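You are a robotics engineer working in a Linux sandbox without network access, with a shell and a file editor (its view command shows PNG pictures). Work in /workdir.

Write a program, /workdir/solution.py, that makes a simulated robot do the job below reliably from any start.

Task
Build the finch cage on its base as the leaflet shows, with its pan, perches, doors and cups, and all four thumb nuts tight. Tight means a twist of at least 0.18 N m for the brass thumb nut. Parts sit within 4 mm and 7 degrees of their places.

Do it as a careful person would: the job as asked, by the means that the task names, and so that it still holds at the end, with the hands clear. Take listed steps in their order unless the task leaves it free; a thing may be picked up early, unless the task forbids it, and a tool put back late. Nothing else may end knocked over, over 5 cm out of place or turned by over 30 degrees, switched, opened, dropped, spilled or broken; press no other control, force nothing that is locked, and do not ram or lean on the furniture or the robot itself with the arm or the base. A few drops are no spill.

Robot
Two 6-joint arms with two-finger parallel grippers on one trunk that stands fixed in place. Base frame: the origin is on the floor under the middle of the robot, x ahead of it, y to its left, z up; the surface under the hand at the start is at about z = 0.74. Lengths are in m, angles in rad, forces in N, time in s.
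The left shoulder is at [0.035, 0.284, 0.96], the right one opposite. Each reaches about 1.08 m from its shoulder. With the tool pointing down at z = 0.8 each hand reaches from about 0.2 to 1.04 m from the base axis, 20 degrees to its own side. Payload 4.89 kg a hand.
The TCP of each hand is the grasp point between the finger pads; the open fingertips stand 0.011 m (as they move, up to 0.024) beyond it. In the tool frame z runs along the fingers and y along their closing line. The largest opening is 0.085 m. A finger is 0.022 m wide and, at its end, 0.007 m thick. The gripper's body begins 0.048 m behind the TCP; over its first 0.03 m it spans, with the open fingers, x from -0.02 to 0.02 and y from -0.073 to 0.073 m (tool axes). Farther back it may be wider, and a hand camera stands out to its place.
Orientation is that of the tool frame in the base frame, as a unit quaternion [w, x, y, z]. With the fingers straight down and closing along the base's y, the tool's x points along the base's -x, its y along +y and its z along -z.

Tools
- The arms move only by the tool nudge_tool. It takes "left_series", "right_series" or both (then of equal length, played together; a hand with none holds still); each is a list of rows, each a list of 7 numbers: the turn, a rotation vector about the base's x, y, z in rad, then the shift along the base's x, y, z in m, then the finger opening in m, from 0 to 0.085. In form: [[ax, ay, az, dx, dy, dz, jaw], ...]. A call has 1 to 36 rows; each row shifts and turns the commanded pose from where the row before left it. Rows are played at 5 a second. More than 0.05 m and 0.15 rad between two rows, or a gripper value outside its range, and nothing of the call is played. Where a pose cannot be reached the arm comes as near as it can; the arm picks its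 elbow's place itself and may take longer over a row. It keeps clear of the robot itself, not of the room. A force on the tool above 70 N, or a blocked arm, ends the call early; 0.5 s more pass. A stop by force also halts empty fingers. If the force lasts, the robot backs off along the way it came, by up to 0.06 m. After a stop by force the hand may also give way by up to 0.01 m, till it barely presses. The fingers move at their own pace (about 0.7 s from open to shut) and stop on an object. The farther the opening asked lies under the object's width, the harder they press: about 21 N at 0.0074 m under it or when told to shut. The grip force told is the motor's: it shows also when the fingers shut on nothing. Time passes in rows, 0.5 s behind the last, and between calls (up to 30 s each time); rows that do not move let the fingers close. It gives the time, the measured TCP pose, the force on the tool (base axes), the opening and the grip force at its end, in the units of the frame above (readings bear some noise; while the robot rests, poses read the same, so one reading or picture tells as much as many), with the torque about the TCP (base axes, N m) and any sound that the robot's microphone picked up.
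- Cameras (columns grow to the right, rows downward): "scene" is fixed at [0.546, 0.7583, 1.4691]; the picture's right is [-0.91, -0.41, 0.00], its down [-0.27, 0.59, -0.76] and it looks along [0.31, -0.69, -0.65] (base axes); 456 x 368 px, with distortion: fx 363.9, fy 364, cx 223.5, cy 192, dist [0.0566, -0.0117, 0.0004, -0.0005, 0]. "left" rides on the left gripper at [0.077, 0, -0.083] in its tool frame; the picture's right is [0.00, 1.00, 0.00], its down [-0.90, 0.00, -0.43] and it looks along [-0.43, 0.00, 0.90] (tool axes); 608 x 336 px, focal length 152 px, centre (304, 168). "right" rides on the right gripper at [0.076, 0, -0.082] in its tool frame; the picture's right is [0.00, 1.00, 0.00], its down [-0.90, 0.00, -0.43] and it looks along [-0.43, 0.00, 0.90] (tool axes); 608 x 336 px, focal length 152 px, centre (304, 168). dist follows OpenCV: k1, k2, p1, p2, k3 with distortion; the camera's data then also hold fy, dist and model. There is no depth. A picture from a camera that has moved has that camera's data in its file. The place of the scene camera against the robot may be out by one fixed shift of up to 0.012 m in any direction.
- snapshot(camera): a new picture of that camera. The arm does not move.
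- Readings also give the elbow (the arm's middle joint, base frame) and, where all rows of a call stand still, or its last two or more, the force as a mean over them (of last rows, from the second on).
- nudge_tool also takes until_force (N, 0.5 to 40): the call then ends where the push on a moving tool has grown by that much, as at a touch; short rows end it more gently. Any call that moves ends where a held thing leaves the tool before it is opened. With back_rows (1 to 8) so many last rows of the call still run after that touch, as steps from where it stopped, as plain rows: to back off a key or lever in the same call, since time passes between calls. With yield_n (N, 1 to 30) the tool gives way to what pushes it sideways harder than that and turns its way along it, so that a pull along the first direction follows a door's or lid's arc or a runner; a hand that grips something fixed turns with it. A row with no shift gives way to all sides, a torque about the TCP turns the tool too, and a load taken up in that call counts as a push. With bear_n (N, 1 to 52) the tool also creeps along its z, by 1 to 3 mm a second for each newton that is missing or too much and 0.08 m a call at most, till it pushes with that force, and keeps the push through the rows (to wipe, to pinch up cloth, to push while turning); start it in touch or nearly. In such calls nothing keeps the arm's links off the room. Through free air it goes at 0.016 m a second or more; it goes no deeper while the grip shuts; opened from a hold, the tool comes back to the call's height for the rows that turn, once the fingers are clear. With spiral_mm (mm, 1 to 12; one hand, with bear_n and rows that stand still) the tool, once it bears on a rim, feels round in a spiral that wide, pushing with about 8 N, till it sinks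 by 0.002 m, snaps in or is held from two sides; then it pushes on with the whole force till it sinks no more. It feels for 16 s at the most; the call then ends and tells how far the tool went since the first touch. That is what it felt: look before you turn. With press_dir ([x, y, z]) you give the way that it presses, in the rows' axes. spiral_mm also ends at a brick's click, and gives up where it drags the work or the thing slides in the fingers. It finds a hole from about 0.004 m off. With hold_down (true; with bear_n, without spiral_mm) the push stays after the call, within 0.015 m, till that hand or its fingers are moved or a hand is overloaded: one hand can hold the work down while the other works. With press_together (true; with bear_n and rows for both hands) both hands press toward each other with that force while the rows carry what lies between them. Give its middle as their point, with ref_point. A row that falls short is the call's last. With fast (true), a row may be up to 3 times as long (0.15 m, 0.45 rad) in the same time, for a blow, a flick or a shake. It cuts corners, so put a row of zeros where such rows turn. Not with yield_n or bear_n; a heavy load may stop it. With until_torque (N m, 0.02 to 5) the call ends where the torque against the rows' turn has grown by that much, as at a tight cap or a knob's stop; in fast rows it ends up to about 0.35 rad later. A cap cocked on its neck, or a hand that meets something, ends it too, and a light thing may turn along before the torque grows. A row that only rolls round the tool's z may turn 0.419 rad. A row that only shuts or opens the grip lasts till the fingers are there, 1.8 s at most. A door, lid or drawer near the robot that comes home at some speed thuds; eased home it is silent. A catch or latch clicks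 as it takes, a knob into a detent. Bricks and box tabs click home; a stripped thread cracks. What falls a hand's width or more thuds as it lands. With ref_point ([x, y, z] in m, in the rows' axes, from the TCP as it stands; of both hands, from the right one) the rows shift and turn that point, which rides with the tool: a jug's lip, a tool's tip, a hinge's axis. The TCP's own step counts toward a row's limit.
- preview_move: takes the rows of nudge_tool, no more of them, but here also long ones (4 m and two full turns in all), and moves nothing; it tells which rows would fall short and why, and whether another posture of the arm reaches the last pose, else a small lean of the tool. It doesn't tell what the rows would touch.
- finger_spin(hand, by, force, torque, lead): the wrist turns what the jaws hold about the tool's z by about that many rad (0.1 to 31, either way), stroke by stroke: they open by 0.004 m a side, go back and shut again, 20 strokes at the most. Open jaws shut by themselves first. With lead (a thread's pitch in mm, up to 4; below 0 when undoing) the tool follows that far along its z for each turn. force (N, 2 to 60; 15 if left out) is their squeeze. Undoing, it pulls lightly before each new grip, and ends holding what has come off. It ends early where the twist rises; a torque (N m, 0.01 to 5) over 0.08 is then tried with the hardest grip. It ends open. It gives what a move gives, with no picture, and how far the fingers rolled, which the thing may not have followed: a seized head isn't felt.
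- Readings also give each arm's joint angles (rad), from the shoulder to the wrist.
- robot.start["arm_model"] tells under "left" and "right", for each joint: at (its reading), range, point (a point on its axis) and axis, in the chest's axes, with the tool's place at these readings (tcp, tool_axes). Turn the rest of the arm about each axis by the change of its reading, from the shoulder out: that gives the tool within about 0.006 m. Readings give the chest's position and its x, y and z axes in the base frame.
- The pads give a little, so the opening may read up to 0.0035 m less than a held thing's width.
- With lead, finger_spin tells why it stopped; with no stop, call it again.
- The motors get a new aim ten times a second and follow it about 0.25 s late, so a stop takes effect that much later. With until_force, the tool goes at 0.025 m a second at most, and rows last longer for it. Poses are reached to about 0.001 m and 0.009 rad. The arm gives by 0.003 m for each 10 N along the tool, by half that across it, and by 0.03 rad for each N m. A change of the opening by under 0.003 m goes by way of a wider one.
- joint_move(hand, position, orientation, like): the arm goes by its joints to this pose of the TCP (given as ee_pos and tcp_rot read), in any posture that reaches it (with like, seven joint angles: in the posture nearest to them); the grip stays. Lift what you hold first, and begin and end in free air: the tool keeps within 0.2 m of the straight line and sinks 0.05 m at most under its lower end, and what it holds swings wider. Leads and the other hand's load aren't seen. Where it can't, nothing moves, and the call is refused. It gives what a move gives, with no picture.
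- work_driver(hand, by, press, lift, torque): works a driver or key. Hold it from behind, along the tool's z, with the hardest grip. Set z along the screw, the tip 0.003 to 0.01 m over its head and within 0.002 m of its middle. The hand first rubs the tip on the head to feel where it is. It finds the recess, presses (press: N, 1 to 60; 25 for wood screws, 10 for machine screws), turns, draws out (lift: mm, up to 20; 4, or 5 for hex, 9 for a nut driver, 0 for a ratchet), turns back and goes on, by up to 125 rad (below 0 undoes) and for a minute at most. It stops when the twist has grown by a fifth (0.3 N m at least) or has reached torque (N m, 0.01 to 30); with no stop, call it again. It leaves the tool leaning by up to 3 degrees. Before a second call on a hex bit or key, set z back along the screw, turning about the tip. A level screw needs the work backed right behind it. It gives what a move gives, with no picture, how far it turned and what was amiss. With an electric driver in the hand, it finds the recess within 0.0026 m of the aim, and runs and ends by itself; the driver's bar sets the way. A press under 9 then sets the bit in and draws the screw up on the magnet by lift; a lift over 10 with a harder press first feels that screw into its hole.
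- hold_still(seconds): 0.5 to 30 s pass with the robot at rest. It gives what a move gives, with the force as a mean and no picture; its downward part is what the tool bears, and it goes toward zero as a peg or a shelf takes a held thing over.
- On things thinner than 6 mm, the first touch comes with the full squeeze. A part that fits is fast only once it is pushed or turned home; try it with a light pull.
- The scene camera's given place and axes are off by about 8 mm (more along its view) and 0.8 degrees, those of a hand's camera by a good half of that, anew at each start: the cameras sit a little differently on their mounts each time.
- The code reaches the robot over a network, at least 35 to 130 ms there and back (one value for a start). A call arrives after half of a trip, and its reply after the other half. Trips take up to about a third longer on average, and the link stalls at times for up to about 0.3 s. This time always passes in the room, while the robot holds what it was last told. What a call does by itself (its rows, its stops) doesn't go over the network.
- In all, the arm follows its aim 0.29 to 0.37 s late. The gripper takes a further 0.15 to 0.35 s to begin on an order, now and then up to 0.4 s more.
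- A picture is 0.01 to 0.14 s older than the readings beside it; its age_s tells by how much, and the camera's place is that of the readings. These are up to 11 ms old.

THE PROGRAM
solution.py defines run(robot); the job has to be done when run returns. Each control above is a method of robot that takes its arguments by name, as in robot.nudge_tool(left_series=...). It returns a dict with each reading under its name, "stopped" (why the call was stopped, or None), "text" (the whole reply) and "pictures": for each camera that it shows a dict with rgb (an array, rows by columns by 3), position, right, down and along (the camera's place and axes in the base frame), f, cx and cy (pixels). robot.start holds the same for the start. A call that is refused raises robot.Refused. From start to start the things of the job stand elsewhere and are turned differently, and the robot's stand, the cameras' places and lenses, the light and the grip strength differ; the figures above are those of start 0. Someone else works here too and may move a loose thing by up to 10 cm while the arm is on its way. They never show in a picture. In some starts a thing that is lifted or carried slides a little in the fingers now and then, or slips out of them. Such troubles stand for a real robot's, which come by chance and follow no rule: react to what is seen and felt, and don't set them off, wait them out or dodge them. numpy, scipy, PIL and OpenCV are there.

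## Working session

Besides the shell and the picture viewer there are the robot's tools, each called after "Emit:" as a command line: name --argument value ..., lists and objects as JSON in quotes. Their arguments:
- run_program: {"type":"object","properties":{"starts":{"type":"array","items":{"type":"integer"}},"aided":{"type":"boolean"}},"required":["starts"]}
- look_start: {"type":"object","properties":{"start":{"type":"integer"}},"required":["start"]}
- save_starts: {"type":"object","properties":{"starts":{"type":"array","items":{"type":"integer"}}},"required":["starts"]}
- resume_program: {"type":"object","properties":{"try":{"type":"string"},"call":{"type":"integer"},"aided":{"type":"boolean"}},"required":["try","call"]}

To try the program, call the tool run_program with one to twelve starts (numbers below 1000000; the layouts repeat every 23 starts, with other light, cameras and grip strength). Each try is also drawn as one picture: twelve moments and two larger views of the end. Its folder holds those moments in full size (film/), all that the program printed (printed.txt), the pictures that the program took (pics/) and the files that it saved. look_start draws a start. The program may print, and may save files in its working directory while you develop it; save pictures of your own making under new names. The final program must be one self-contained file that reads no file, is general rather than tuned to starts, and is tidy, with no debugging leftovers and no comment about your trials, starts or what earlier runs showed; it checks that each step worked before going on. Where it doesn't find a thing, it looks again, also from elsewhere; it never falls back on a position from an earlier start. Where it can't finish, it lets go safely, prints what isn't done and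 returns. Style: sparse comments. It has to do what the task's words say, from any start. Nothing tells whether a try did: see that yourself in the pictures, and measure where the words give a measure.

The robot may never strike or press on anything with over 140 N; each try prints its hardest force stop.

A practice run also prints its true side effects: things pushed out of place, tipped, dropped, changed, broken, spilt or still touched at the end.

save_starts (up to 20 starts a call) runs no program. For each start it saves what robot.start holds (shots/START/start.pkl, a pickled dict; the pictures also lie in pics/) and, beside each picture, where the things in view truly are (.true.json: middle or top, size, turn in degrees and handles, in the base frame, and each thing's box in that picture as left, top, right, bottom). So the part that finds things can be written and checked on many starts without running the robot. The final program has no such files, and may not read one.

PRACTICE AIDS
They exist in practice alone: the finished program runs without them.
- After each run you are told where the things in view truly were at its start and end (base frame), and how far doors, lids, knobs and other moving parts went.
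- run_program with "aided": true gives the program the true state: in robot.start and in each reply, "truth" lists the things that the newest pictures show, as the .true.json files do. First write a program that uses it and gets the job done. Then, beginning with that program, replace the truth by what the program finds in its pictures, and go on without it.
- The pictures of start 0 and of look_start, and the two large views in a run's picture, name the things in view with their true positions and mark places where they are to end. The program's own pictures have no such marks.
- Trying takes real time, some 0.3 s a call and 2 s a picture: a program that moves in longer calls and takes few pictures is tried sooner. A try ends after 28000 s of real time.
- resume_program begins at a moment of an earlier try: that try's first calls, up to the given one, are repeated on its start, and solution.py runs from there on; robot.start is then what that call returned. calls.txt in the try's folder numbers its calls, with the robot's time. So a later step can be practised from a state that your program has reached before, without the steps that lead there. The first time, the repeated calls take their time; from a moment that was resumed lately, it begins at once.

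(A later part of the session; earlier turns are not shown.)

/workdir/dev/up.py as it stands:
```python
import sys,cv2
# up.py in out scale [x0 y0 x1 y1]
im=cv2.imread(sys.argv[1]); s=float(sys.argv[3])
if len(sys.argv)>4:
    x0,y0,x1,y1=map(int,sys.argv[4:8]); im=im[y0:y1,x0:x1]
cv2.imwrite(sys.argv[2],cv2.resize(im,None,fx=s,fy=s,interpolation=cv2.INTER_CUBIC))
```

View /tmp/a.png

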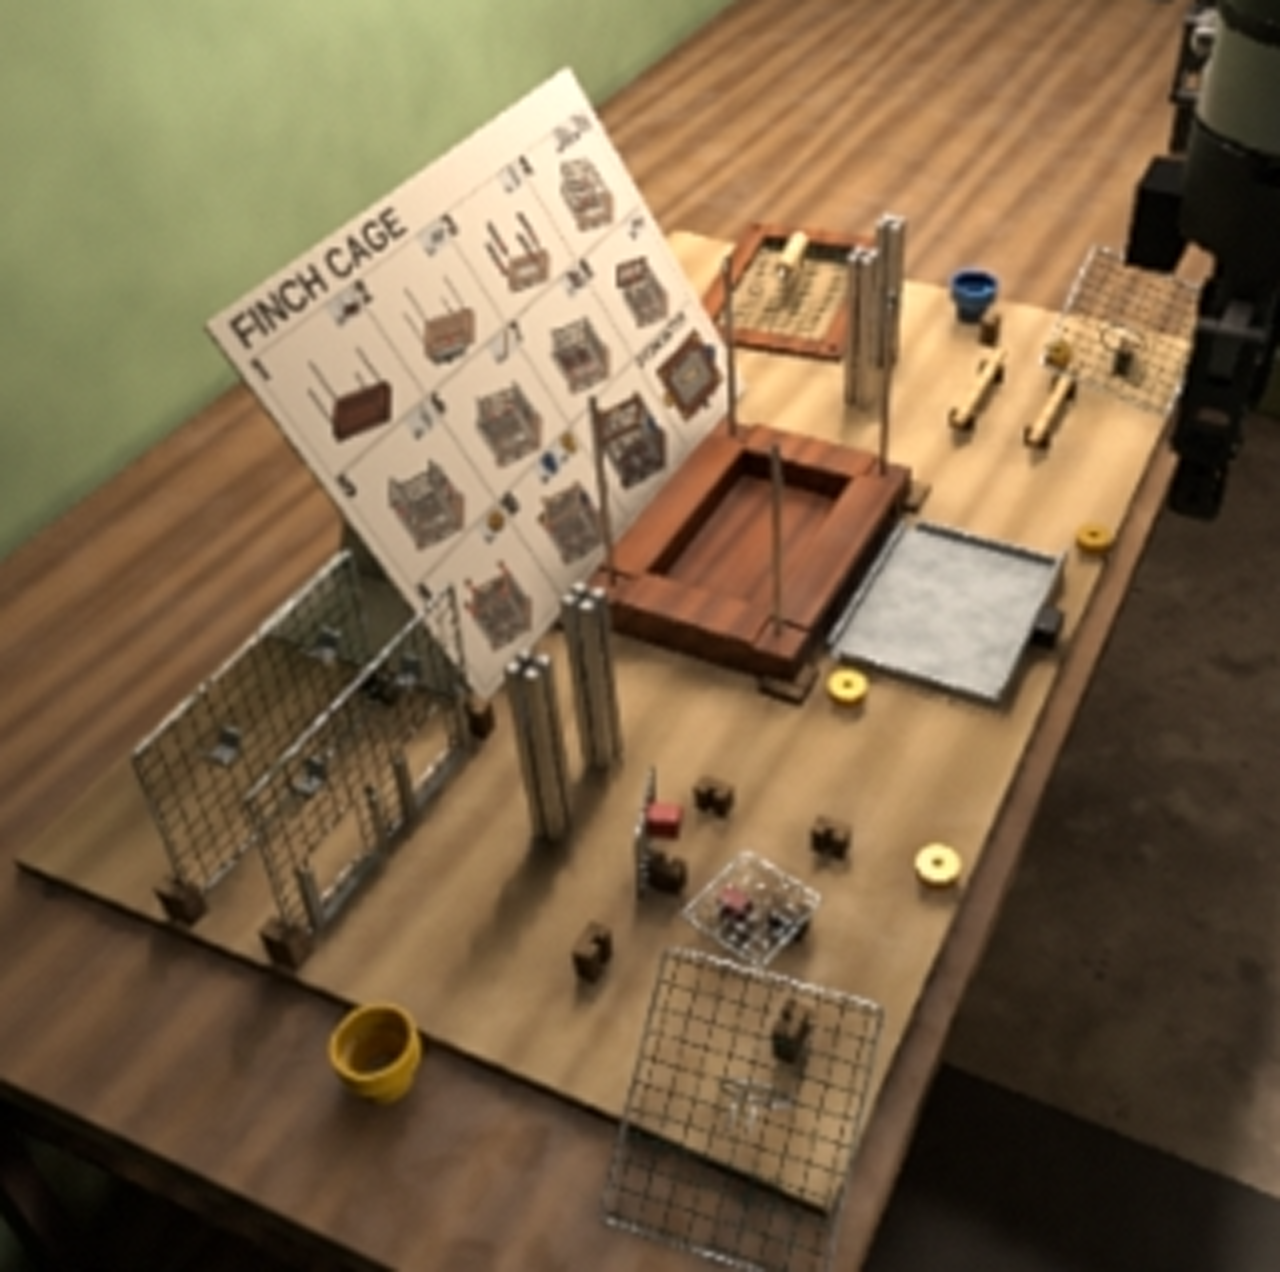

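```bash
cd /workdir; python3 -c "
import pickle,numpy as np
np.set_printoptions(precision=4,suppress=True,linewidth=200)
for s in range(25):
  d=pickle.load(open(f'shots/{s}/start.pkl','rb'))
  p=d['pictures']
  print(s,d['chest position'],d['chest axes'][0],d['arm_model']['left']['point'][0],d['left_ee_pos'],d['right_ee_pos'],p['scene']['position'],p['scene']['f'],p['left']['f'],p['right']['f'],p['left']['rgb'].shape,p['scene']['rgb'].shape)
"
python3 - <<'E'
import cv2,numpy as np
ims=[cv2.imread(f'/workdir/shots/{s}/pics/000_scene.png') for s in range(1,13)]
ims=[cv2.resize(i,(456,368)) for i in ims]
cv2.imwrite('/tmp/a.png',np.vstack([np.hstack(ims[i:i+4]) for i in (0,4,8)]))
E
```

```text
0 [-0.0, -0.0, 0.9599] [1.0, 0.0, 0.0] [0.06, 0.42, 0.0] [0.5841, 0.1866, 1.081] [0.6887, -0.321, 1.0099] [0.546  0.7583 1.4691] 363.9 151.6 151.6 (336, 608, 3) (368, 456, 3)
1 [0.0, 0.0001, 0.96] [1.0, 0.0, 0.0] [0.06, 0.42, 0.0] [0.6299, 0.3148, 1.0205] [0.543, -0.1391, 1.075] [0.2199 0.8503 1.9017] 495.2 151.6 151.6 (336, 608, 3) (368, 456, 3)
2 [0.0001, -0.0, 0.9599] [1.0, 0.0, 0.0] [0.06, 0.42, 0.0] [0.6322, 0.1711, 1.0334] [0.679, -0.4061, 1.0131] [ 0.4918 -0.0186  1.8625] 408.2 151.6 151.6 (336, 608, 3) (368, 456, 3)
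3 [0.0, 0.0002, 0.9601] [1.0, 0.0, 0.0] [0.06, 0.42, 0.0] [0.537, 0.1604, 1.0246] [0.5653, -0.3001, 1.0083] [0.4558 0.4972 1.6534] 369.7 151.6 151.6 (336, 608, 3) (368, 456, 3)
4 [0.0002, 0.0, 0.9602] [1.0, 0.0, 0.0] [0.06, 0.42, 0.0] [0.5407, 0.1476, 1.0171] [0.5896, -0.4092, 1.0258] [-0.0613  0.9021  2.0793] 502.7 151.6 151.6 (336, 608, 3) (368, 456, 3)
5 [-0.0, -0.0, 0.96] [1.0, 0.0, 0.0] [0.06, 0.42, 0.0] [0.5095, 0.2337, 1.0986] [0.651, -0.2723, 1.0958] [0.3947 0.7425 1.4421] 383.0 151.6 151.6 (336, 608, 3) (368, 456, 3)
6 [-0.0, 0.0, 0.96] [1.0, 0.0, 0.0] [0.06, 0.42, 0.0] [0.6546, 0.2283, 1.0295] [0.5752, -0.2477, 1.074] [ 0.2351 -1.0954  1.641 ] 502.7 151.6 151.6 (336, 608, 3) (368, 456, 3)
7 [0.0, -0.0, 0.96] [1.0, 0.0, 0.0] [0.06, 0.42, 0.0] [0.5247, 0.197, 1.1058] [0.4974, -0.2582, 1.0315] [0.3383 0.6767 1.4304] 404.0 151.6 151.6 (336, 608, 3) (368, 456, 3)
8 [-0.0001, -0.0002, 0.9601] [1.0, 0.0, 0.0] [0.06, 0.42, 0.0] [0.6849, 0.2767, 1.0329] [0.5758, -0.2674, 1.0437] [ 0.4251 -0.7819  1.4073] 397.2 151.6 151.6 (336, 608, 3) (368, 456, 3)
9 [0.0001, -0.0001, 0.9599] [1.0, 0.0, 0.0] [0.06, 0.42, 0.0] [0.512, 0.2277, 1.1096] [0.5834, -0.1537, 1.0121] [ 0.5004 -0.526   1.6819] 329.3 151.6 151.6 (336, 608, 3) (368, 456, 3)
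10 [-0.0, -0.0001, 0.96] [1.0, 0.0, 0.0] [0.06, 0.42, 0.0] [0.5452, 0.1299, 1.0896] [0.5534, -0.41, 1.0795] [ 0.3971 -0.5764  1.7384] 311.2 151.6 151.6 (336, 608, 3) (368, 456, 3)
11 [-0.0002, 0.0001, 0.96] [1.0, 0.0, 0.0] [0.06, 0.42, 0.0] [0.639, 0.3112, 1.043] [0.613, -0.3171, 1.1012] [ 0.1355 -0.9428  2.226 ] 502.7 151.6 151.6 (336, 608, 3) (368, 456, 3)
12 [-0.0002, -0.0, 0.96] [1.0, 0.0, 0.0] [0.06, 0.42, 0.0] [0.5634, 0.2066, 1.0102] [0.4924, -0.268, 1.0921] [ 0.4475 -0.5371  1.6505] 386.3 151.6 151.6 (336, 608, 3) (368, 456, 3)
13 [-0.0, -0.0001, 0.96] [1.0, 0.0, 0.0] [0.06, 0.42, 0.0] [0.5924, 0.2341, 1.0243] [0.5703, -0.2922, 1.0387] [0.482  0.5021 1.7046] 314.9 151.6 151.6 (336, 608, 3) (368, 456, 3)
14 [0.0002, -0.0001, 0.96] [1.0, 0.0, 0.0] [0.06, 0.42, 0.0] [0.5763, 0.2226, 1.0514] [0.5356, -0.1652, 1.0666] [0.4953 0.0289 1.873 ] 378.4 151.6 151.6 (336, 608, 3) (368, 456, 3)
15 [0.0, 0.0001, 0.9602] [1.0, 0.0, 0.0] [0.06, 0.42, 0.0] [0.6709, 0.3915, 1.0243] [0.5469, -0.122, 1.0175] [ 0.346  -0.091   2.1949] 502.7 151.6 151.6 (336, 608, 3) (368, 456, 3)
16 [-0.0002, -0.0, 0.9601] [1.0, 0.0, 0.0] [0.06, 0.42, 0.0] [0.5196, 0.2107, 1.0186] [0.5068, -0.2393, 1.0308] [ 0.4753 -0.9299  1.4905] 326.1 151.6 151.6 (336, 608, 3) (368, 456, 3)
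17 [0.0001, 0.0001, 0.9599] [1.0, 0.0, 0.0] [0.06, 0.42, 0.0] [0.6138, 0.2089, 1.0881] [0.5215, -0.2051, 1.0864] [ 0.4889 -0.5138  1.6945] 340.6 151.6 151.6 (336, 608, 3) (368, 456, 3)
18 [0.0001, 0.0001, 0.9601] [1.0, 0.0, 0.0] [0.06, 0.42, 0.0] [0.5771, 0.364, 1.1008] [0.5308, -0.1792, 1.1003] [ 0.3546 -0.6609  1.4488] 383.4 151.6 151.6 (336, 608, 3) (368, 456, 3)
19 [-0.0001, 0.0001, 0.9601] [1.0, 0.0, 0.0] [0.06, 0.42, 0.0] [0.5372, 0.2579, 1.0896] [0.5003, -0.2527, 1.1094] [0.5372 0.4402 1.7093] 354.7 151.6 151.6 (336, 608, 3) (368, 456, 3)
20 [0.0001, -0.0002, 0.96] [1.0, 0.0, 0.0] [0.06, 0.42, 0.0] [0.5891, 0.2963, 1.1057] [0.6639, -0.2821, 1.0143] [0.5256 0.5253 1.7387] 350.8 151.6 151.6 (336, 608, 3) (368, 456, 3)
21 [-0.0001, -0.0, 0.9601] [1.0, 0.0, 0.0] [0.06, 0.42, 0.0] [0.4927, 0.2671, 1.0833] [0.546, -0.1255, 1.0851] [0.4288 0.8971 1.479 ] 369.3 151.6 151.6 (336, 608, 3) (368, 456, 3)
22 [-0.0002, 0.0001, 0.9602] [1.0, 0.0, 0.0] [0.06, 0.42, 0.0] [0.5749, 0.2641, 1.085] [0.6219, -0.3187, 1.0764] [0.4919 0.6313 1.7305] 337.7 151.6 151.6 (336, 608, 3) (368, 456, 3)
23 [-0.0001, 0.0001, 0.9597] [1.0, 0.0, 0.0] [0.06, 0.42, 0.0] [0.6233, 0.2504, 1.0928] [0.5108, -0.2307, 1.037] [ 0.5063 -0.5398  1.6787] 330.0 151.6 151.6 (336, 608, 3) (368, 456, 3)
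24 [-0.0, -0.0, 0.9599] [1.0, 0.0, 0.0] [0.06, 0.42, 0.0] [0.5463, 0.2665, 1.1083] [0.5444, -0.1328, 1.0774] [0.1613 1.0299 1.6832] 502.7 151.6 151.6 (336, 608, 3) (368, 456, 3)
```

View /tmp/a.png

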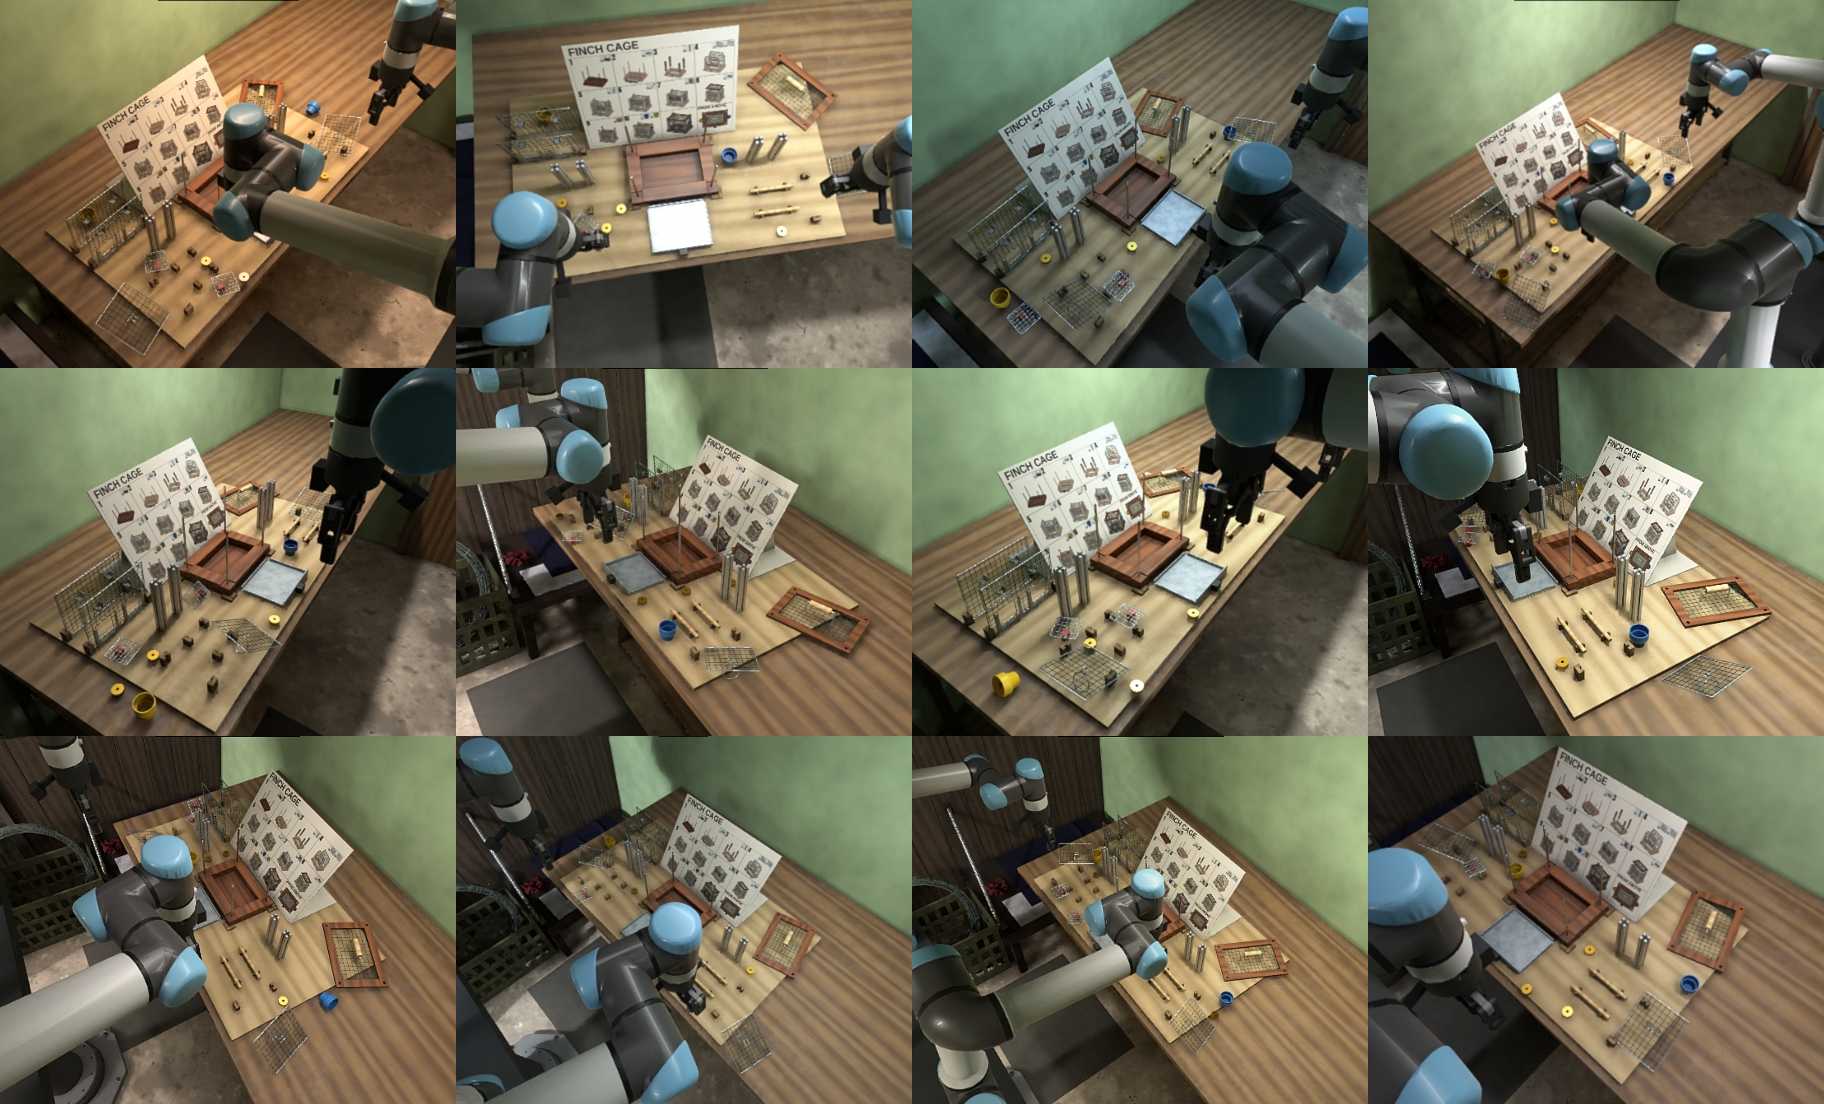

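```bash
cd /workdir; cat > dev/x_base.py <<'E'
import numpy as np, time, os, pickle
from scipy.spatial.transform import Rotation as Rot
np.set_printoptions(precision=4,suppress=True,linewidth=200)
def q2R(q): return Rot.from_quat([q[1],q[2],q[3],q[0]]).as_matrix()
def rv(v): return Rot.from_rotvec(v).as_matrix()
def logR(R): return Rot.from_matrix(R).as_rotvec()
def Rz(d): return rv([0,0,np.radians(d)])
def Ry(d): return rv([0,np.radians(d),0])
def Rx(d): return rv([np.radians(d),0,0])
DOWN=np.diag([-1.,1,-1])
def tool(lean=0,az=0,roll=0): return Rz(az)@Ry(-lean)@Rz(roll)@DOWN
class H:
    def __init__(s,robot,name):
        s.r=robot;s.n=name;s.upd(robot.start);s.p=s.mp.copy();s.R=s.mR.copy();s.jaw=min(0.085,robot.start[name+'_width'])
    def upd(s,o):
        s.o=o;s.mp=np.array(o[s.n+'_ee_pos']);s.mR=q2R(o[s.n+'_tcp_rot']);s.f=np.array(o[s.n+'_force']);s.w=o[s.n+'_width']
    def go(s,p=None,R=None,jaw=None,step=0.04,**kw):
        p=s.p if p is None else np.array(p,float);R=s.R if R is None else R
        if jaw is not None:s.jaw=jaw
        w=logR(R@s.R.T);d=p-s.p
        n=int(max(1,np.ceil(np.linalg.norm(d)/step),np.ceil(np.linalg.norm(w)/0.14)))
        rows=[list(w/n)+list(d/n)+[s.jaw]]*n
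        for i in range(0,n,36):
            t=time.time()
            o=s.r.nudge_tool(**{s.n+'_series':rows[i:i+36]},**kw);s.upd(o)
            if o['stopped']:print('STOP',o['stopped']);break
        s.p=p;s.R=R
        print(s.n,'t',o['time_s'],'real %.1f'%(time.time()-t),'at',s.mp,'err',(s.mp-p)*1000,np.degrees(logR(s.mR@R.T)),'f',s.f,'w',s.w,list(o.get('pictures',{})))
        if o['stopped']: s.p=s.mp.copy();s.R=s.mR.copy()
        return o
    def cam(s,c,R,**kw):
        return s.go(np.array(c)-R@np.array([0.077,0,-0.083]),R,**kw)
    def snap(s): return s.r.snapshot(camera=s.n)
E
cat dev/x_base.py > solution.py; cat >> solution.py <<'E'
def run(robot):
    print(os.getcwd(), [a for a in dir(robot) if not a.startswith('_')])
    L=H(robot,'left');R=H(robot,'right')
    o=L.go([0.6,0.1,1.1]);print(o['text']);print(o.keys())
    o=robot.preview_move(left_series=[[0,0,0,0.3,0,0,0.085],[0,0,0,0.1,0,0,0.085]]);print(o)
    t=time.time();o=L.snap();print(time.time()-t,o['text'],o.keys())
    L.cam([0.75,-0.05,1.15],tool(20));L.snap()
    L.cam([0.85,-0.05,1.08],tool(25));L.snap()
    L.cam([0.7,0.15,1.1],tool(0));L.snap()
    robot.snapshot(camera='scene')
E
```

```text
(no output)
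```

Emit:
run_program --starts '[2]' --aided true

```text
start 2: the program ran to its end; ended at 8 s after 10 calls; force stops 0; side effects: none; picture: runs/004_start2/film.png
truly, at the start (base frame, m): zinc sand pan middle [0.695, -0.05, 0.763], turned -90.0 degrees; grooved post middle [0.865, 0.175, 0.824], turned -90.0 degrees; grooved post middle [0.865, -0.275, 0.824], turned -90.0 degrees; grooved post middle [0.865, 0.237, 0.824], turned -90.0 degrees; grooved post middle [0.865, -0.337, 0.824], turned -90.0 degrees; cage front middle [0.953, 0.283, 0.821], turned -90.0 degrees; cage back middle [1.021, 0.283, 0.821], turned 90.0 degrees; ringed cage end middle [0.73, 0.342, 0.82], turned -180.0 degrees; yellow seed cup middle [1.071, 0.281, 0.771], turned 76.0 degrees; sliding mesh door middle [0.733, 0.204, 0.763], turned -132.0 degrees; wooden perch middle [0.704, -0.315, 0.769], turned 0.0 degrees; ringed cage end middle [0.778, -0.568, 0.758], turned -4.0 degrees; blue water cup middle [0.875, -0.215, 0.771], turned -131.0 degrees; sliding mesh door middle [0.779, 0.389, 0.757], turned 10.0 degrees; wooden perch middle [0.769, -0.315, 0.769], turned 0.0 degrees; cage roof middle [1.062, -0.44, 0.776], turned -141.0 degrees
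truly, at the end (base frame, m): zinc sand pan middle [0.695, -0.05, 0.763], turned -90.0 degrees; grooved post middle [0.865, 0.175, 0.824], turned -90.0 degrees; grooved post middle [0.865, -0.275, 0.824], turned -90.0 degrees; grooved post middle [0.865, 0.237, 0.824], turned -90.0 degrees; grooved post middle [0.865, -0.337, 0.824], turned -90.0 degrees; cage front middle [0.953, 0.283, 0.821], turned -90.0 degrees; cage back middle [1.021, 0.283, 0.821], turned 90.0 degrees; ringed cage end middle [0.73, 0.342, 0.82], turned -180.0 degrees; yellow seed cup middle [1.071, 0.281, 0.771], turned 76.0 degrees; sliding mesh door middle [0.733, 0.204, 0.763], turned -132.0 degrees; wooden perch middle [0.704, -0.315, 0.769], turned 0.0 degrees; ringed cage end middle [0.778, -0.568, 0.758], turned -4.0 degrees; blue water cup middle [0.875, -0.215, 0.771], turned -131.0 degrees; sliding mesh door middle [0.779, 0.389, 0.757], turned 10.0 degrees; wooden perch middle [0.769, -0.315, 0.769], turned 0.0 degrees; cage roof middle [1.062, -0.44, 0.776], turned -141.0 degrees
centre': [0.865, -0.275, 0.824], 'size': [0.02, 0.02, 0.144], 'yaw': -90.0, 'tilt': 0, 'foot_top_z': [0.752, 0.896]}, {'name': 'grooved post', 'centre': [0.865, 0.237, 0.824], 'size': [0.02, 0.02, 0.144], 'yaw': -90.0, 'tilt': 0, 'foot_top_z': [0.752, 0.896]}, {'name': 'grooved post', 'centre': [0.865, -0.337, 0.824], 'size': [0.02, 0.02, 0.144], 'yaw': -90.0, 'tilt': 0, 'foot_top_z': [0.752, 0.896]}, {'name': 'cage front', 'centre': [0.953, 0.283, 0.821], 'size': [0.188, 0.024, 0.138], 'yaw': -90.0, 'tilt': 3, 'foot_top_z': [0.752, 0.891]}, {'name': 'cage back', 'centre': [1.021, 0.283, 0.821], 'size': [0.188, 0.015, 0.138], 'yaw': 90.0, 'tilt': 3, 'foot_top_z': [0.751, 0.89]}, {'name': 'ringed cage end',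 'centre': [0.73, 0.342, 0.82], 'size': [0.118, 0.049, 0.138], 'yaw': -180.0, 'tilt': 3, 'foot_top_z': [0.75, 0.89]}, {'name': 'yellow seed cup', 'centre': [1.071, 0.281, 0.771], 'size': [0.044, 0.044, 0.038], 'yaw': 76.0, 'tilt': 0, 'foot_top_z': [0.752, 0.79]}, {'name': 'sliding mesh door', 'centre': [0.733, 0.204, 0.763], 'size': [0.06, 0.022, 0.06], 'yaw': -132.0, 'tilt': 90, 'foot_top_z': [0.752, 0.775]}, {'name': 'wooden perch', 'centre': [0.704, -0.315, 0.769], 'size': [0.01, 0.01, 0.123], 'yaw': 0.0, 'tilt': 90, 'foot_top_z': [0.763, 0.775]}, {'name': 'ringed cage end', 'centre': [0.778, -0.568, 0.758], 'size': [0.118, 0.049, 0.138], 'yaw': -4.0, 'tilt': 58, 'foot_top_z': [0.701, 0.816]}, {'name': 'blue water cup', 'centre': [0.875, -0.215, 0.771], 'size': [0.044, 0.044, 0.038], 'yaw': -131.0, 'tilt': 0, 'foot_top_z': [0.752, 0.79]}, {'name': 'sliding mesh door', 'centre': [0.779, 0.389, 0.757], 'size': [0.06, 0.022, 0.06], 'yaw': 10.0, 'tilt': 42, 'foot_top_z': [0.727, 0.786]}, {'name': 'wooden perch', 'centre': [0.769, -0.315, 0.769], 'size': [0.01, 0.01, 0.123], 'yaw': 0.0, 'tilt': 90, 'foot_top_z': [0.763, 0.775]}, {'name': 'cage roof', 'centre': [1.062, -0.44, 0.776], 'size': [0.224, 0.152, 0.048], 'yaw': -141.0, 'tilt': 0, 'foot_top_z': [0.752, 0.8]}], 'pictures': {}}
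1.3697080612182617 taken dict_keys(['stopped', 'text', 'taken', 'truth', 'pictures'])
left t 4.0 real 2.4 at [ 0.8506 -0.05    1.0987] err [-0.144   0.      0.3589] [0.0929 0.077  0.1327] f [ 0.3 -0.8 -0.8] w 0.0851 []
left t 5.2 real 1.0 at [ 0.859  -0.0491  1.092 ] err [-95.863    0.9     54.6819] [-0.0248  4.2674  0.1119] f [ 0.  -0.2  0.8] w 0.0851 []
left t 7.5 real 2.4 at [0.6815 0.1507 1.0724] err [-95.5   0.7  55.4] [-0.344   4.0131  0.1147] f [0.6 0.1 1.1] w 0.0851 []
```

```bash
cd /workdir; ls -R runs/004_start2 | head -60; cut -c1-900 runs/004_start2/printed.txt | head -40; cut -c1-200 runs/004_start2/calls.txt; python3 dev/up.py $(ls runs/004_start2/pics/*left.png | sed -n 4p) /tmp/a.png 3 104 0 504 336
```

```text
runs/004_start2:
calls.txt
film
film.png
pics
printed.txt
solution.py

runs/004_start2/film:
00_0s.png
01_0s.png
02_5s.png
03_5s.png
04_5s.png
05_5s.png
06_8s.png
07_8s.png
08_8s.png
09_8s.png
10_8s.png
11_8s.png

runs/004_start2/pics:
000_left.json
000_left.png
000_right.json
000_right.png
000_scene.json
000_scene.png
003_left.json
003_left.png
005_left.json
005_left.png
008_left.json
008_left.png
010_left.json
010_left.png
011_scene.json
011_scene.png
/workdir/runs/004_start2 ['Refused', 'start']
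left t 1.3 real 1.3 at [0.5997 0.0999 1.101 ] err [-0.3 -0.1  1. ] [ 0.1146 -0.1146  0.    ] f [ 0.2 -0.1  0.8] w 0.0851 []
time_s: 1.3
left_ee_pos: [0.5997, 0.0999, 1.101]
left_tcp_rot: [0.001, 0.0, 1.0, 0.001]
left_force: [0.2, -0.1, 0.8]
left_ft_torque: [-0.03, 0.01, 0.01]
left_width: 0.0851
left_gripper_force: 0.1
left_joint angles: [0.321, 0.29, 0.0, 1.342, 1.634, 1.573, 0.321]
left_elbow: [0.1706, 0.3734, 1.3662]
right_ee_pos: [0.679, -0.4061, 1.013]
right_tcp_rot: [0.0, 0.0, 1.0, -0.001]
right_force: [0.0, -0.1, 0.6]
right_ft_torque: [-0.01, 0.01, -0.03]
right_width: 0.0855
right_gripper_force: 0.2
right_joint angles: [-0.195, 0.307, 0.0, 1.548, 1.855, 1.573, -0.195]
right_elbow: [0.1886, -0.4383, 1.3657]
left joints allow a turn about the tool's z of: [3.316, -2.618]
chest position: [0.0001, -0.0, 0.9599]
chest axes: [[1.0, 0.0, 0.0], [0.0, 1.0, 0.0], [0.0, 0.0, 1.0]]
dict_keys(['stopped', 'text', 'time_s', 'left_ee_pos', 'left_tcp_rot', 'left_force', 'left_ft_torque', 'left_width', 'left_gripper_force', 'left_joint angles', 'left_elbow', 'right_ee_pos', 'right_tcp_rot', 'right_force', 'right_ft_torque', 'right_width', 'right_gripper_force', 'right_joint angles', 'right_elbow', "left joints allow a turn about the tool's z of", 'chest position', 'chest axes', 'truth', 'pictures'])
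{'stopped': None, 'text': 'left hand would fall short: row 1, 2 (row 1: joint 3 at its end (1 is at the shoulder); short by 0.068 m and 0.0 rad; no clear posture reaches the last pose from here)', 'left hand would fall short': 'row 1, 2 (row 1: joint 3 at its end (1 is at the shoulder); short by 0.068 m and 0.0 rad; no clear posture reaches the last pose from here)', 'truth': [{'name': 'zinc sand pan', 'centre': [0.695, -0.05, 0.763], 'size': [0.16, 0.146, 0.023], 'yaw': -90.0, 'tilt': 0, 'foot_top_z': [0.752, 0.775]}, {'name': 'grooved post', 'centre': [0.865, 0.175, 0.824], 'size': [0.02, 0.02, 0.144], 'yaw': -90.0, 'tilt': 0, 'foot_top_z': [0.752, 0.896]}, {'name': 'grooved post', 'centre': [0.865, -0.275, 0.824], 'size': [0.02, 0.02, 0.144], 'yaw': -90.0, 'tilt': 0, 'foot_top_z': [0.752, 0.896]}, {'name': 'grooved post', 'centre': [0.865, 0.237, 0.824], 'size': [0.02, 0.02, 0.144], '
1.3697080612182617 taken dict_keys(['stopped', 'text', 'taken', 'truth', 'pictures'])
left t 4.0 real 2.4 at [ 0.8506 -0.05    1.0987] err [-0.144   0.      0.3589] [0.0929 0.077  0.1327] f [ 0.3 -0.8 -0.8] w 0.0851 []
left t 5.2 real 1.0 at [ 0.859  -0.0491  1.092 ] err [-95.863    0.9     54.6819] [-0.0248  4.2674  0.1119] f [ 0.  -0.2  0.8] w 0.0851 []
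left t 7.5 real 2.4 at [0.6815 0.1507 1.0724] err [-95.5   0.7  55.4] [-0.344   4.0131  0.1147] f [0.6 0.1 1.1] w 0.0851 []
1 1.3 s nudge_tool
2 1.4 s preview_move
3 1.5 s snapshot
4 4.0 s nudge_tool
5 4.1 s snapshot
6 5.2 s nudge_tool
7 5.3 s snapshot
8 7.5 s nudge_tool
9 7.6 s snapshot
10 7.7 s snapshot
```

View /tmp/a.png

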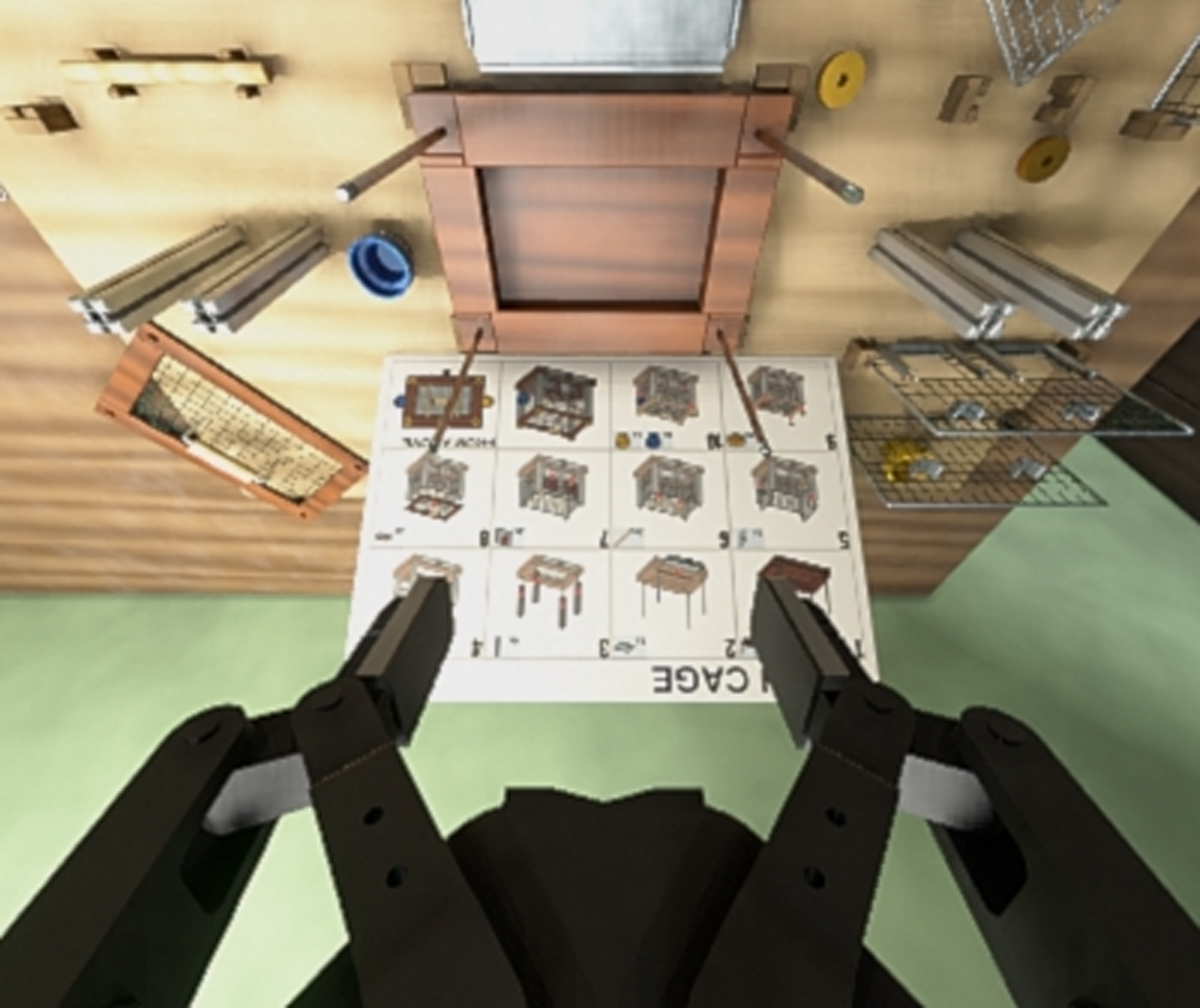

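```bash
cd /workdir; cat >> dev/x_base.py <<'E'

# kinematics: planar model in the frame turned by q1
A2,A3,D4,D5,D6=0.425,0.392,0.134,0.1,0.242
def fk(side,q):
    s=1 if side=='left' else -1
    M=np.diag([1.,s,1])
    q1,q2,_,q3,q4,q5,q6=q
    R=rv([0,0,-q1]);p=np.array([0.06,0.42,0.96])
    R=R@rv([0,q2,0]);p=p+R@[0,0,A2]
    R=R@rv([0,q3,0]);p=p+R@[0,0,A3]
    R=R@rv([0,-q4,0]);p=p+R@[D5,-D4,0]
    R=R@rv([q5-np.pi/2,0,0]);p=p+R@[0,0,-D6]
    R=R@rv([0,0,q6])@DOWN
    return M@p,M@R@M
def ik(side,p,R):
    s=1 if side=='left' else -1
    M=np.diag([1.,s,1]);p=M@p-[0.06,0.42,0.96];R=M@R@M
    w=p-D6*R[:,2];r=np.hypot(w[0],w[1])
    q1=-(np.arctan2(w[1],w[0])+np.arcsin(min(1,D4/r)))
    R1=rv([0,0,q1]);w=R1@w;B=R1@R@DOWN
    a,b,c=Rot.from_matrix(B).as_euler('YXZ')
    w1=w-rv([0,a,0])@[D5,0,0];d=np.hypot(w1[0],w1[2])
    c3=(d*d-A2*A2-A3*A3)/(2*A2*A3);q3=np.arccos(np.clip(c3,-1,1))
    q2=np.arctan2(w1[0],w1[2])-np.arctan2(A3*np.sin(q3),A2+A3*np.cos(q3))
    return np.array([q1,q2,0,q3,q2+q3-a,b+np.pi/2,c]),A2+A3-d
E
cat > dev/vis.py <<'E'
import json,cv2,numpy as np,glob
class Pic:
    def __init__(s,path):
        s.path=path;d=json.load(open(path[:-4]+'.json'));s.d=d
        s.im=cv2.imread(path);s.c=np.array(d['position']);s.R=np.array([d['right'],d['down'],d['along']]).T
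        s.f=d['f'];s.cx=d['cx'];s.cy=d['cy']
    def ray(s,u,v): return s.R@np.array([(u-s.cx)/s.f,(v-s.cy)/s.f,1])
    def onz(s,u,v,z): r=s.ray(u,v);return s.c+r*(z-s.c[2])/r[2]
    def proj(s,P):
        q=(np.asarray(P)-s.c)@s.R;return np.stack([s.cx+s.f*q[...,0]/q[...,2],s.cy+s.f*q[...,1]/q[...,2]],-1)
E
cd dev; python3 -c "
from x_base import *
from vis import *
for s in range(3):
  d=pickle.load(open(f'../shots/{s}/start.pkl','rb'))
  for h in ['left','right']:
    p,R=fk(h,d['arm_model'][h]['at']);print(p-d[h+'_ee_pos'],logR(R@q2R(d[h+'_tcp_rot']).T),ik(h,p,R)[0]-d['arm_model'][h]['at'])
P=Pic('../runs/004_start2/pics/008_left.png')
a=P.onz(385/3+104, 355/3,0.76);b=P.onz(838/3+104, 357/3,0.76);print(a,b)
r1=P.ray(340/3+104, 702/3);r2=P.ray(882/3+104,702/3);k=(b[1]-a[1])/(r2[1]-r1[1]);print(P.c+k*r1,P.c+k*r2)
for uv in [(410,95),(792,95),(455,352),(745,352),(442,132),(757,135),(479,330),(720,332)]: print(P.onz(uv[0]/3+104,uv[1]/3,0.785))
"
```

```text
[-0.     -0.     -0.0001] [ 0. -0.  0.] [0. 0. 0. 0. 0. 0. 0.]
[ 0.     -0.0001 -0.    ] [-0.0002  0.      0.    ] [ 0. -0.  0.  0. -0.  0.  0.]
[0.0001 0.0001 0.    ] [-0.0003 -0.0002  0.0003] [-0. -0.  0.  0.  0.  0. -0.]
[-0.0001  0.     -0.0001] [-0.0011 -0.0006 -0.0004] [-0.  0.  0. -0. -0.  0. -0.]
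[-0.0001  0.0001 -0.    ] [ 0. -0.  0.] [ 0. -0.  0.  0.  0. -0. -0.]
[-0.     -0.0002  0.0002] [0.0009 0.     0.0002] [-0. -0.  0.  0. -0.  0. -0.]
[ 0.9605 -0.2432  0.76  ] [0.9624 0.1674 0.76  ]
[ 1.1098 -0.2461  1.0114] [1.1095 0.1645 1.012 ]
[ 0.7833 -0.1602  0.785 ]
[0.7832 0.0635 0.785 ]
[ 0.9445 -0.1708  0.785 ]
[0.9445 0.0732 0.785 ]
[ 0.8002 -0.1457  0.785 ]
[0.8016 0.0476 0.785 ]
[ 0.9254 -0.147   0.785 ]
[0.927  0.0488 0.785 ]
```

```bash
cd /workdir; cat >> dev/x_base.py <<'E'
CAM=np.array([0.077,0,-0.083])
def lookpose(t,d,R): return np.array(t)-d*R[:,2]-R@CAM,R
def tour(h,poses,zs=1.03):
    for p,R in poses:
        if ik(h.n,p,R)[1]<0.003: print('skip',p);continue
        h.go(p,R);h.snap()
E
cat > dev/x_poses.py <<'E'
from x_base import *
def leaf(s,y): return np.array([0.961+0.149*s,y,0.76+0.252*s])
PL=[lookpose(leaf(.8,0.1),0.16,tool(60,-10)),lookpose(leaf(.75,0.0),0.16,tool(60,-10)),lookpose(leaf(.5,0.0),0.2,tool(55,-10)),lookpose(leaf(.5,0.1),0.2,tool(55,-10)),
 lookpose([0.99,0.283,0.89],0.16,tool(35)),
 lookpose([0.953,0.283,0.84],0.16,tool(50)),
 lookpose([0.953,0.34,0.83],0.16,tool(50,-15)),
 lookpose([0.865,0.21,0.896],0.115,tool(15)),
 lookpose([0.73,0.342,0.89],0.125,tool(0)),
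 lookpose([0.73,0.3,0.89],0.125,tool(0,0,90)),
 lookpose([0.73,0.342,0.83],0.2,tool(50,0)),
 lookpose([0.73,0.342,0.83],0.2,tool(50,50)),
 lookpose([0.73,0.342,0.82],0.15,tool(60,90)),
 lookpose([0.73,0.342,0.83],0.2,tool(50,50)),
 lookpose([0.733,0.2,0.763],0.25,tool(0)),
 lookpose([0.733,0.2,0.763],0.13,tool(0)),
 lookpose([0.733,0.2,0.763],0.11,tool(40)),
 lookpose([0.733,0.2,0.763],0.25,tool(0)),
 lookpose([0.73,0.342,0.83],0.2,tool(50,0)),
 lookpose([0.73,0.342,0.83],0.2,tool(50,-50)),
 lookpose([0.73,0.342,0.82],0.15,tool(60,-80)),
 lookpose([0.6,0.342,0.82],0.3,tool(0)),
]
PR=[lookpose(leaf(.8,-0.2),0.16,tool(60,10)),lookpose(leaf(.75,-0.1),0.16,tool(60,10)),lookpose(leaf(.5,-0.1),0.2,tool(55,10)),lookpose(leaf(.5,-0.2),0.2,tool(55,10)),
 lookpose(leaf(.3,-0.05),0.25,tool(45,0)),lookpose(leaf(.17,-0.05),0.14,tool(45,0)),lookpose(leaf(.3,-0.05),0.25,tool(45,0)),
 lookpose([1.062,-0.44,0.78],0.3,tool(45)),
 lookpose([1.062,-0.44,0.78],0.2,tool(45)),
 lookpose([1.062,-0.44,0.78],0.3,tool(45)),
 lookpose([0.778,-0.568,0.76],0.2,tool(0)),
 lookpose([0.778,-0.568,0.76],0.14,tool(0)),
 lookpose([0.778,-0.568,0.76],0.14,tool(45)),
 lookpose([0.73,-0.35,0.76],0.14,tool(0)),
 lookpose([0.70,-0.35,0.76],0.14,tool(45)),
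 lookpose([0.68,-0.05,0.76],0.15,tool(0)),
 lookpose([0.64,-0.05,0.76],0.13,tool(50)),
 lookpose([0.78,-0.05,0.77],0.17,tool(60)),
 lookpose([0.6,-0.3,0.82],0.3,tool(0)),
]
if __name__=='__main__':
  for n,P in (('left',PL),('right',PR)):
    for p,R in P: q,m=ik(n,p,R);print(n,p,p+R@CAM,'%.3f'%m,q.round(2))
E
cd dev; python3 x_poses.py
```

```text
left [1.0524 0.1049 1.0668] [0.9437 0.1241 1.0416] 0.031 [0.18 1.12 0.   0.55 2.73 1.57 0.  ]
left [1.045  0.0049 1.0542] [0.9363 0.0241 1.029 ] 0.002 [0.3  1.35 0.   0.13 2.52 1.68 0.06]
left [0.9846 0.009  1.0162] [0.8742 0.0284 1.0007] 0.056 [0.31 1.06 0.   0.75 2.77 1.68 0.08]
left [0.9846 0.109  1.0162] [0.8742 0.1284 1.0007] 0.097 [0.19 0.94 0.   0.99 2.89 1.58 0.01]
left [1.0089 0.283  0.9972] [0.8982 0.283  1.0211] 0.067 [0.   0.94 0.   0.82 2.37 1.57 0.  ]
left [0.9435 0.283  0.9485] [0.8304 0.283  0.9428] 0.179 [0.   0.82 0.   1.35 3.05 1.57 0.  ]
left [0.9438 0.3425 0.9385] [0.8346 0.3717 0.9328] 0.189 [-0.15  0.81  0.    1.39  3.03  1.26 -0.27]
left [0.9311 0.21   0.9468] [0.8352 0.21   1.0071] 0.064 [0.09 0.93 0.   0.79 1.98 1.59 0.09]
left [0.807 0.342 0.932] [0.73  0.342 1.015] 0.143 [-0.08  0.67  0.    1.2   1.88  1.57 -0.08]
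left [0.73  0.377 0.932] [0.73  0.3   1.015] 0.219 [-0.14  0.49  0.    1.5   1.99  1.57  1.43]
left [0.6899 0.342  0.9642] [0.5768 0.342  0.9586] 0.441 [-0.13  0.33  0.    2.19  3.39  1.47 -0.08]
left [0.7042 0.3113 0.9642] [0.6315 0.2246 0.9586] 0.325 [0.21 0.47 0.   1.85 2.83 2.32 0.88]
left [0.73   0.3225 0.9202] [0.73   0.2121 0.895 ] 0.173 [0.25 0.75 0.   1.33 1.68 2.57 2.04]
left [0.7042 0.3113 0.9642] [0.6315 0.2246 0.9586] 0.325 [0.21 0.47 0.   1.85 2.83 2.32 0.88]
left [0.81 0.2  0.93] [0.733 0.2   1.013] 0.114 [0.11 0.75 0.   1.07 1.82 1.57 0.11]
left [0.81 0.2  0.81] [0.733 0.2   0.893] 0.141 [0.11 0.87 0.   1.19 2.06 1.57 0.11]
left [0.7746 0.2    0.8332] [0.6623 0.2    0.8473] 0.308 [0.15 0.73 0.   1.8  3.22 1.67 0.12]
left [0.81 0.2  0.93] [0.733 0.2   1.013] 0.114 [0.11 0.75 0.   1.07 1.82 1.57 0.11]
left [0.6899 0.342  0.9642] [0.5768 0.342  0.9586] 0.441 [-0.13  0.33  0.    2.19  3.39  1.47 -0.08]
left [0.7042 0.3727 0.9642] [0.6315 0.4594 0.9586] 0.376 [-0.43  0.33  0.    2.01  2.64  0.74 -1.17]
left [0.7266 0.3612 0.9202] [0.7074 0.4699 0.895 ] 0.261 [-0.44  0.57  0.    1.65  1.79  0.58 -2.07]
left [0.677 0.342 1.037] [0.6   0.342 1.12 ] 0.218 [-0.09  0.3   0.    1.5   1.8   1.57 -0.09]
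right [ 1.0524 -0.2049  1.0668] [ 0.9437 -0.2241  1.0416] 0.059 [ 0.06  1.02  0.    0.77  2.83  1.47 -0.06]
right [ 1.045  -0.1049  1.0542] [ 0.9363 -0.1241  1.029 ] 0.040 [0.18 1.1  0.   0.63 2.78 1.58 0.  ]
right [ 0.9846 -0.109   1.0162] [ 0.8742 -0.1284  1.0007] 0.097 [0.19 0.94 0.   0.99 2.89 1.58 0.01]
right [ 0.9846 -0.209   1.0162] [ 0.8742 -0.2284  1.0007] 0.127 [ 0.06  0.87  0.    1.13  2.95  1.48 -0.07]
right [ 0.9421 -0.05    1.0081] [ 0.8289 -0.05    1.0124] 0.084 [0.31 0.93 0.   0.91 2.6  1.79 0.22]
right [ 1.0005 -0.05    0.8976] [ 0.8873 -0.05    0.9018] 0.045 [0.29 1.2  0.   0.67 2.63 1.77 0.21]
right [ 0.9421 -0.05    1.0081] [ 0.8289 -0.05    1.0124] 0.084 [0.31 0.93 0.   0.91 2.6  1.79 0.22]
right [ 0.963  -0.44    0.9879] [ 0.8499 -0.44    0.9921] 0.156 [-0.21  0.77  0.    1.26  2.81  1.42 -0.15]
right [ 1.0337 -0.44    0.9172] [ 0.9206 -0.44    0.9214] 0.094 [-0.19  1.03  0.    0.97  2.77  1.44 -0.14]
right [ 0.963  -0.44    0.9879] [ 0.8499 -0.44    0.9921] 0.156 [-0.21  0.77  0.    1.26  2.81  1.42 -0.15]
right [ 0.855 -0.568  0.877] [ 0.778 -0.568  0.96 ] 0.102 [-0.35  0.86  0.    1.01  1.87  1.57 -0.35]
right [ 0.855 -0.568  0.817] [ 0.778 -0.568  0.9  ] 0.113 [-0.35  0.92  0.    1.06  1.99  1.57 -0.35]
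right [ 0.7921 -0.568   0.8548] [ 0.679 -0.568  0.859] 0.327 [-0.49  0.7   0.    1.86  3.28  1.23 -0.36]
right [ 0.807 -0.35   0.817] [ 0.73 -0.35  0.9 ] 0.171 [-0.09  0.79  0.    1.32  2.11  1.57 -0.09]
right [ 0.7141 -0.35    0.8548] [ 0.601 -0.35   0.859] 0.419 [-0.13  0.59  0.    2.13  3.5   1.48 -0.1 ]
right [ 0.757 -0.05   0.827] [ 0.68 -0.05  0.91] 0.131 [0.32 0.86 0.   1.15 2.01 1.57 0.32]
right [ 0.6535 -0.05    0.8492] [ 0.5404 -0.05    0.8436] 0.351 [0.49 0.72 0.   1.93 3.46 1.94 0.33]
right [ 0.7432 -0.05    0.8802] [ 0.6328 -0.05    0.855 ] 0.283 [0.44 0.84 0.   1.72 3.56 1.95 0.23]
right [ 0.677 -0.3    1.037] [ 0.6  -0.3   1.12] 0.212 [-0.02  0.31  0.    1.48  1.79  1.57 -0.02]
```

```bash
cd /workdir; sed -i 's/lookpose(\[0.733,0.2,0.763\],0.13,tool(0))/lookpose([0.715,0.2,0.763],0.13,tool(0))/; s/lookpose(\[0.73,-0.35,0.76\],0.14,tool(0))/lookpose([0.715,-0.35,0.76],0.14,tool(0))/' dev/x_poses.py
sed -i "s/^        print(s.n,'t',o\['time_s'\].*/        if s.verbose or np.linalg.norm(s.mp-p)>0.003: print(s.n,'t',o['time_s'],'at',s.mp,'err',((s.mp-p)*1000).round(1),np.degrees(logR(s.mR@R.T)).round(2),'f',s.f,'w',s.w)/; s/^class H:/class H:\n    verbose=False/" dev/x_base.py
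cat > solution.py <<'E'
import sys; sys.path.insert(0,'/workdir/dev')
from x_poses import *
def run(robot):
    t=time.time()
    L=H(robot,'left');R=H(robot,'right')
    L.go([0.8,0.15,1.1],tool(40))
    tour(L,PL)
    R.go([0.8,-0.25,1.1],tool(40))
    tour(R,PR)
    print(time.time()-t)
E
```

```text
(no output)
```

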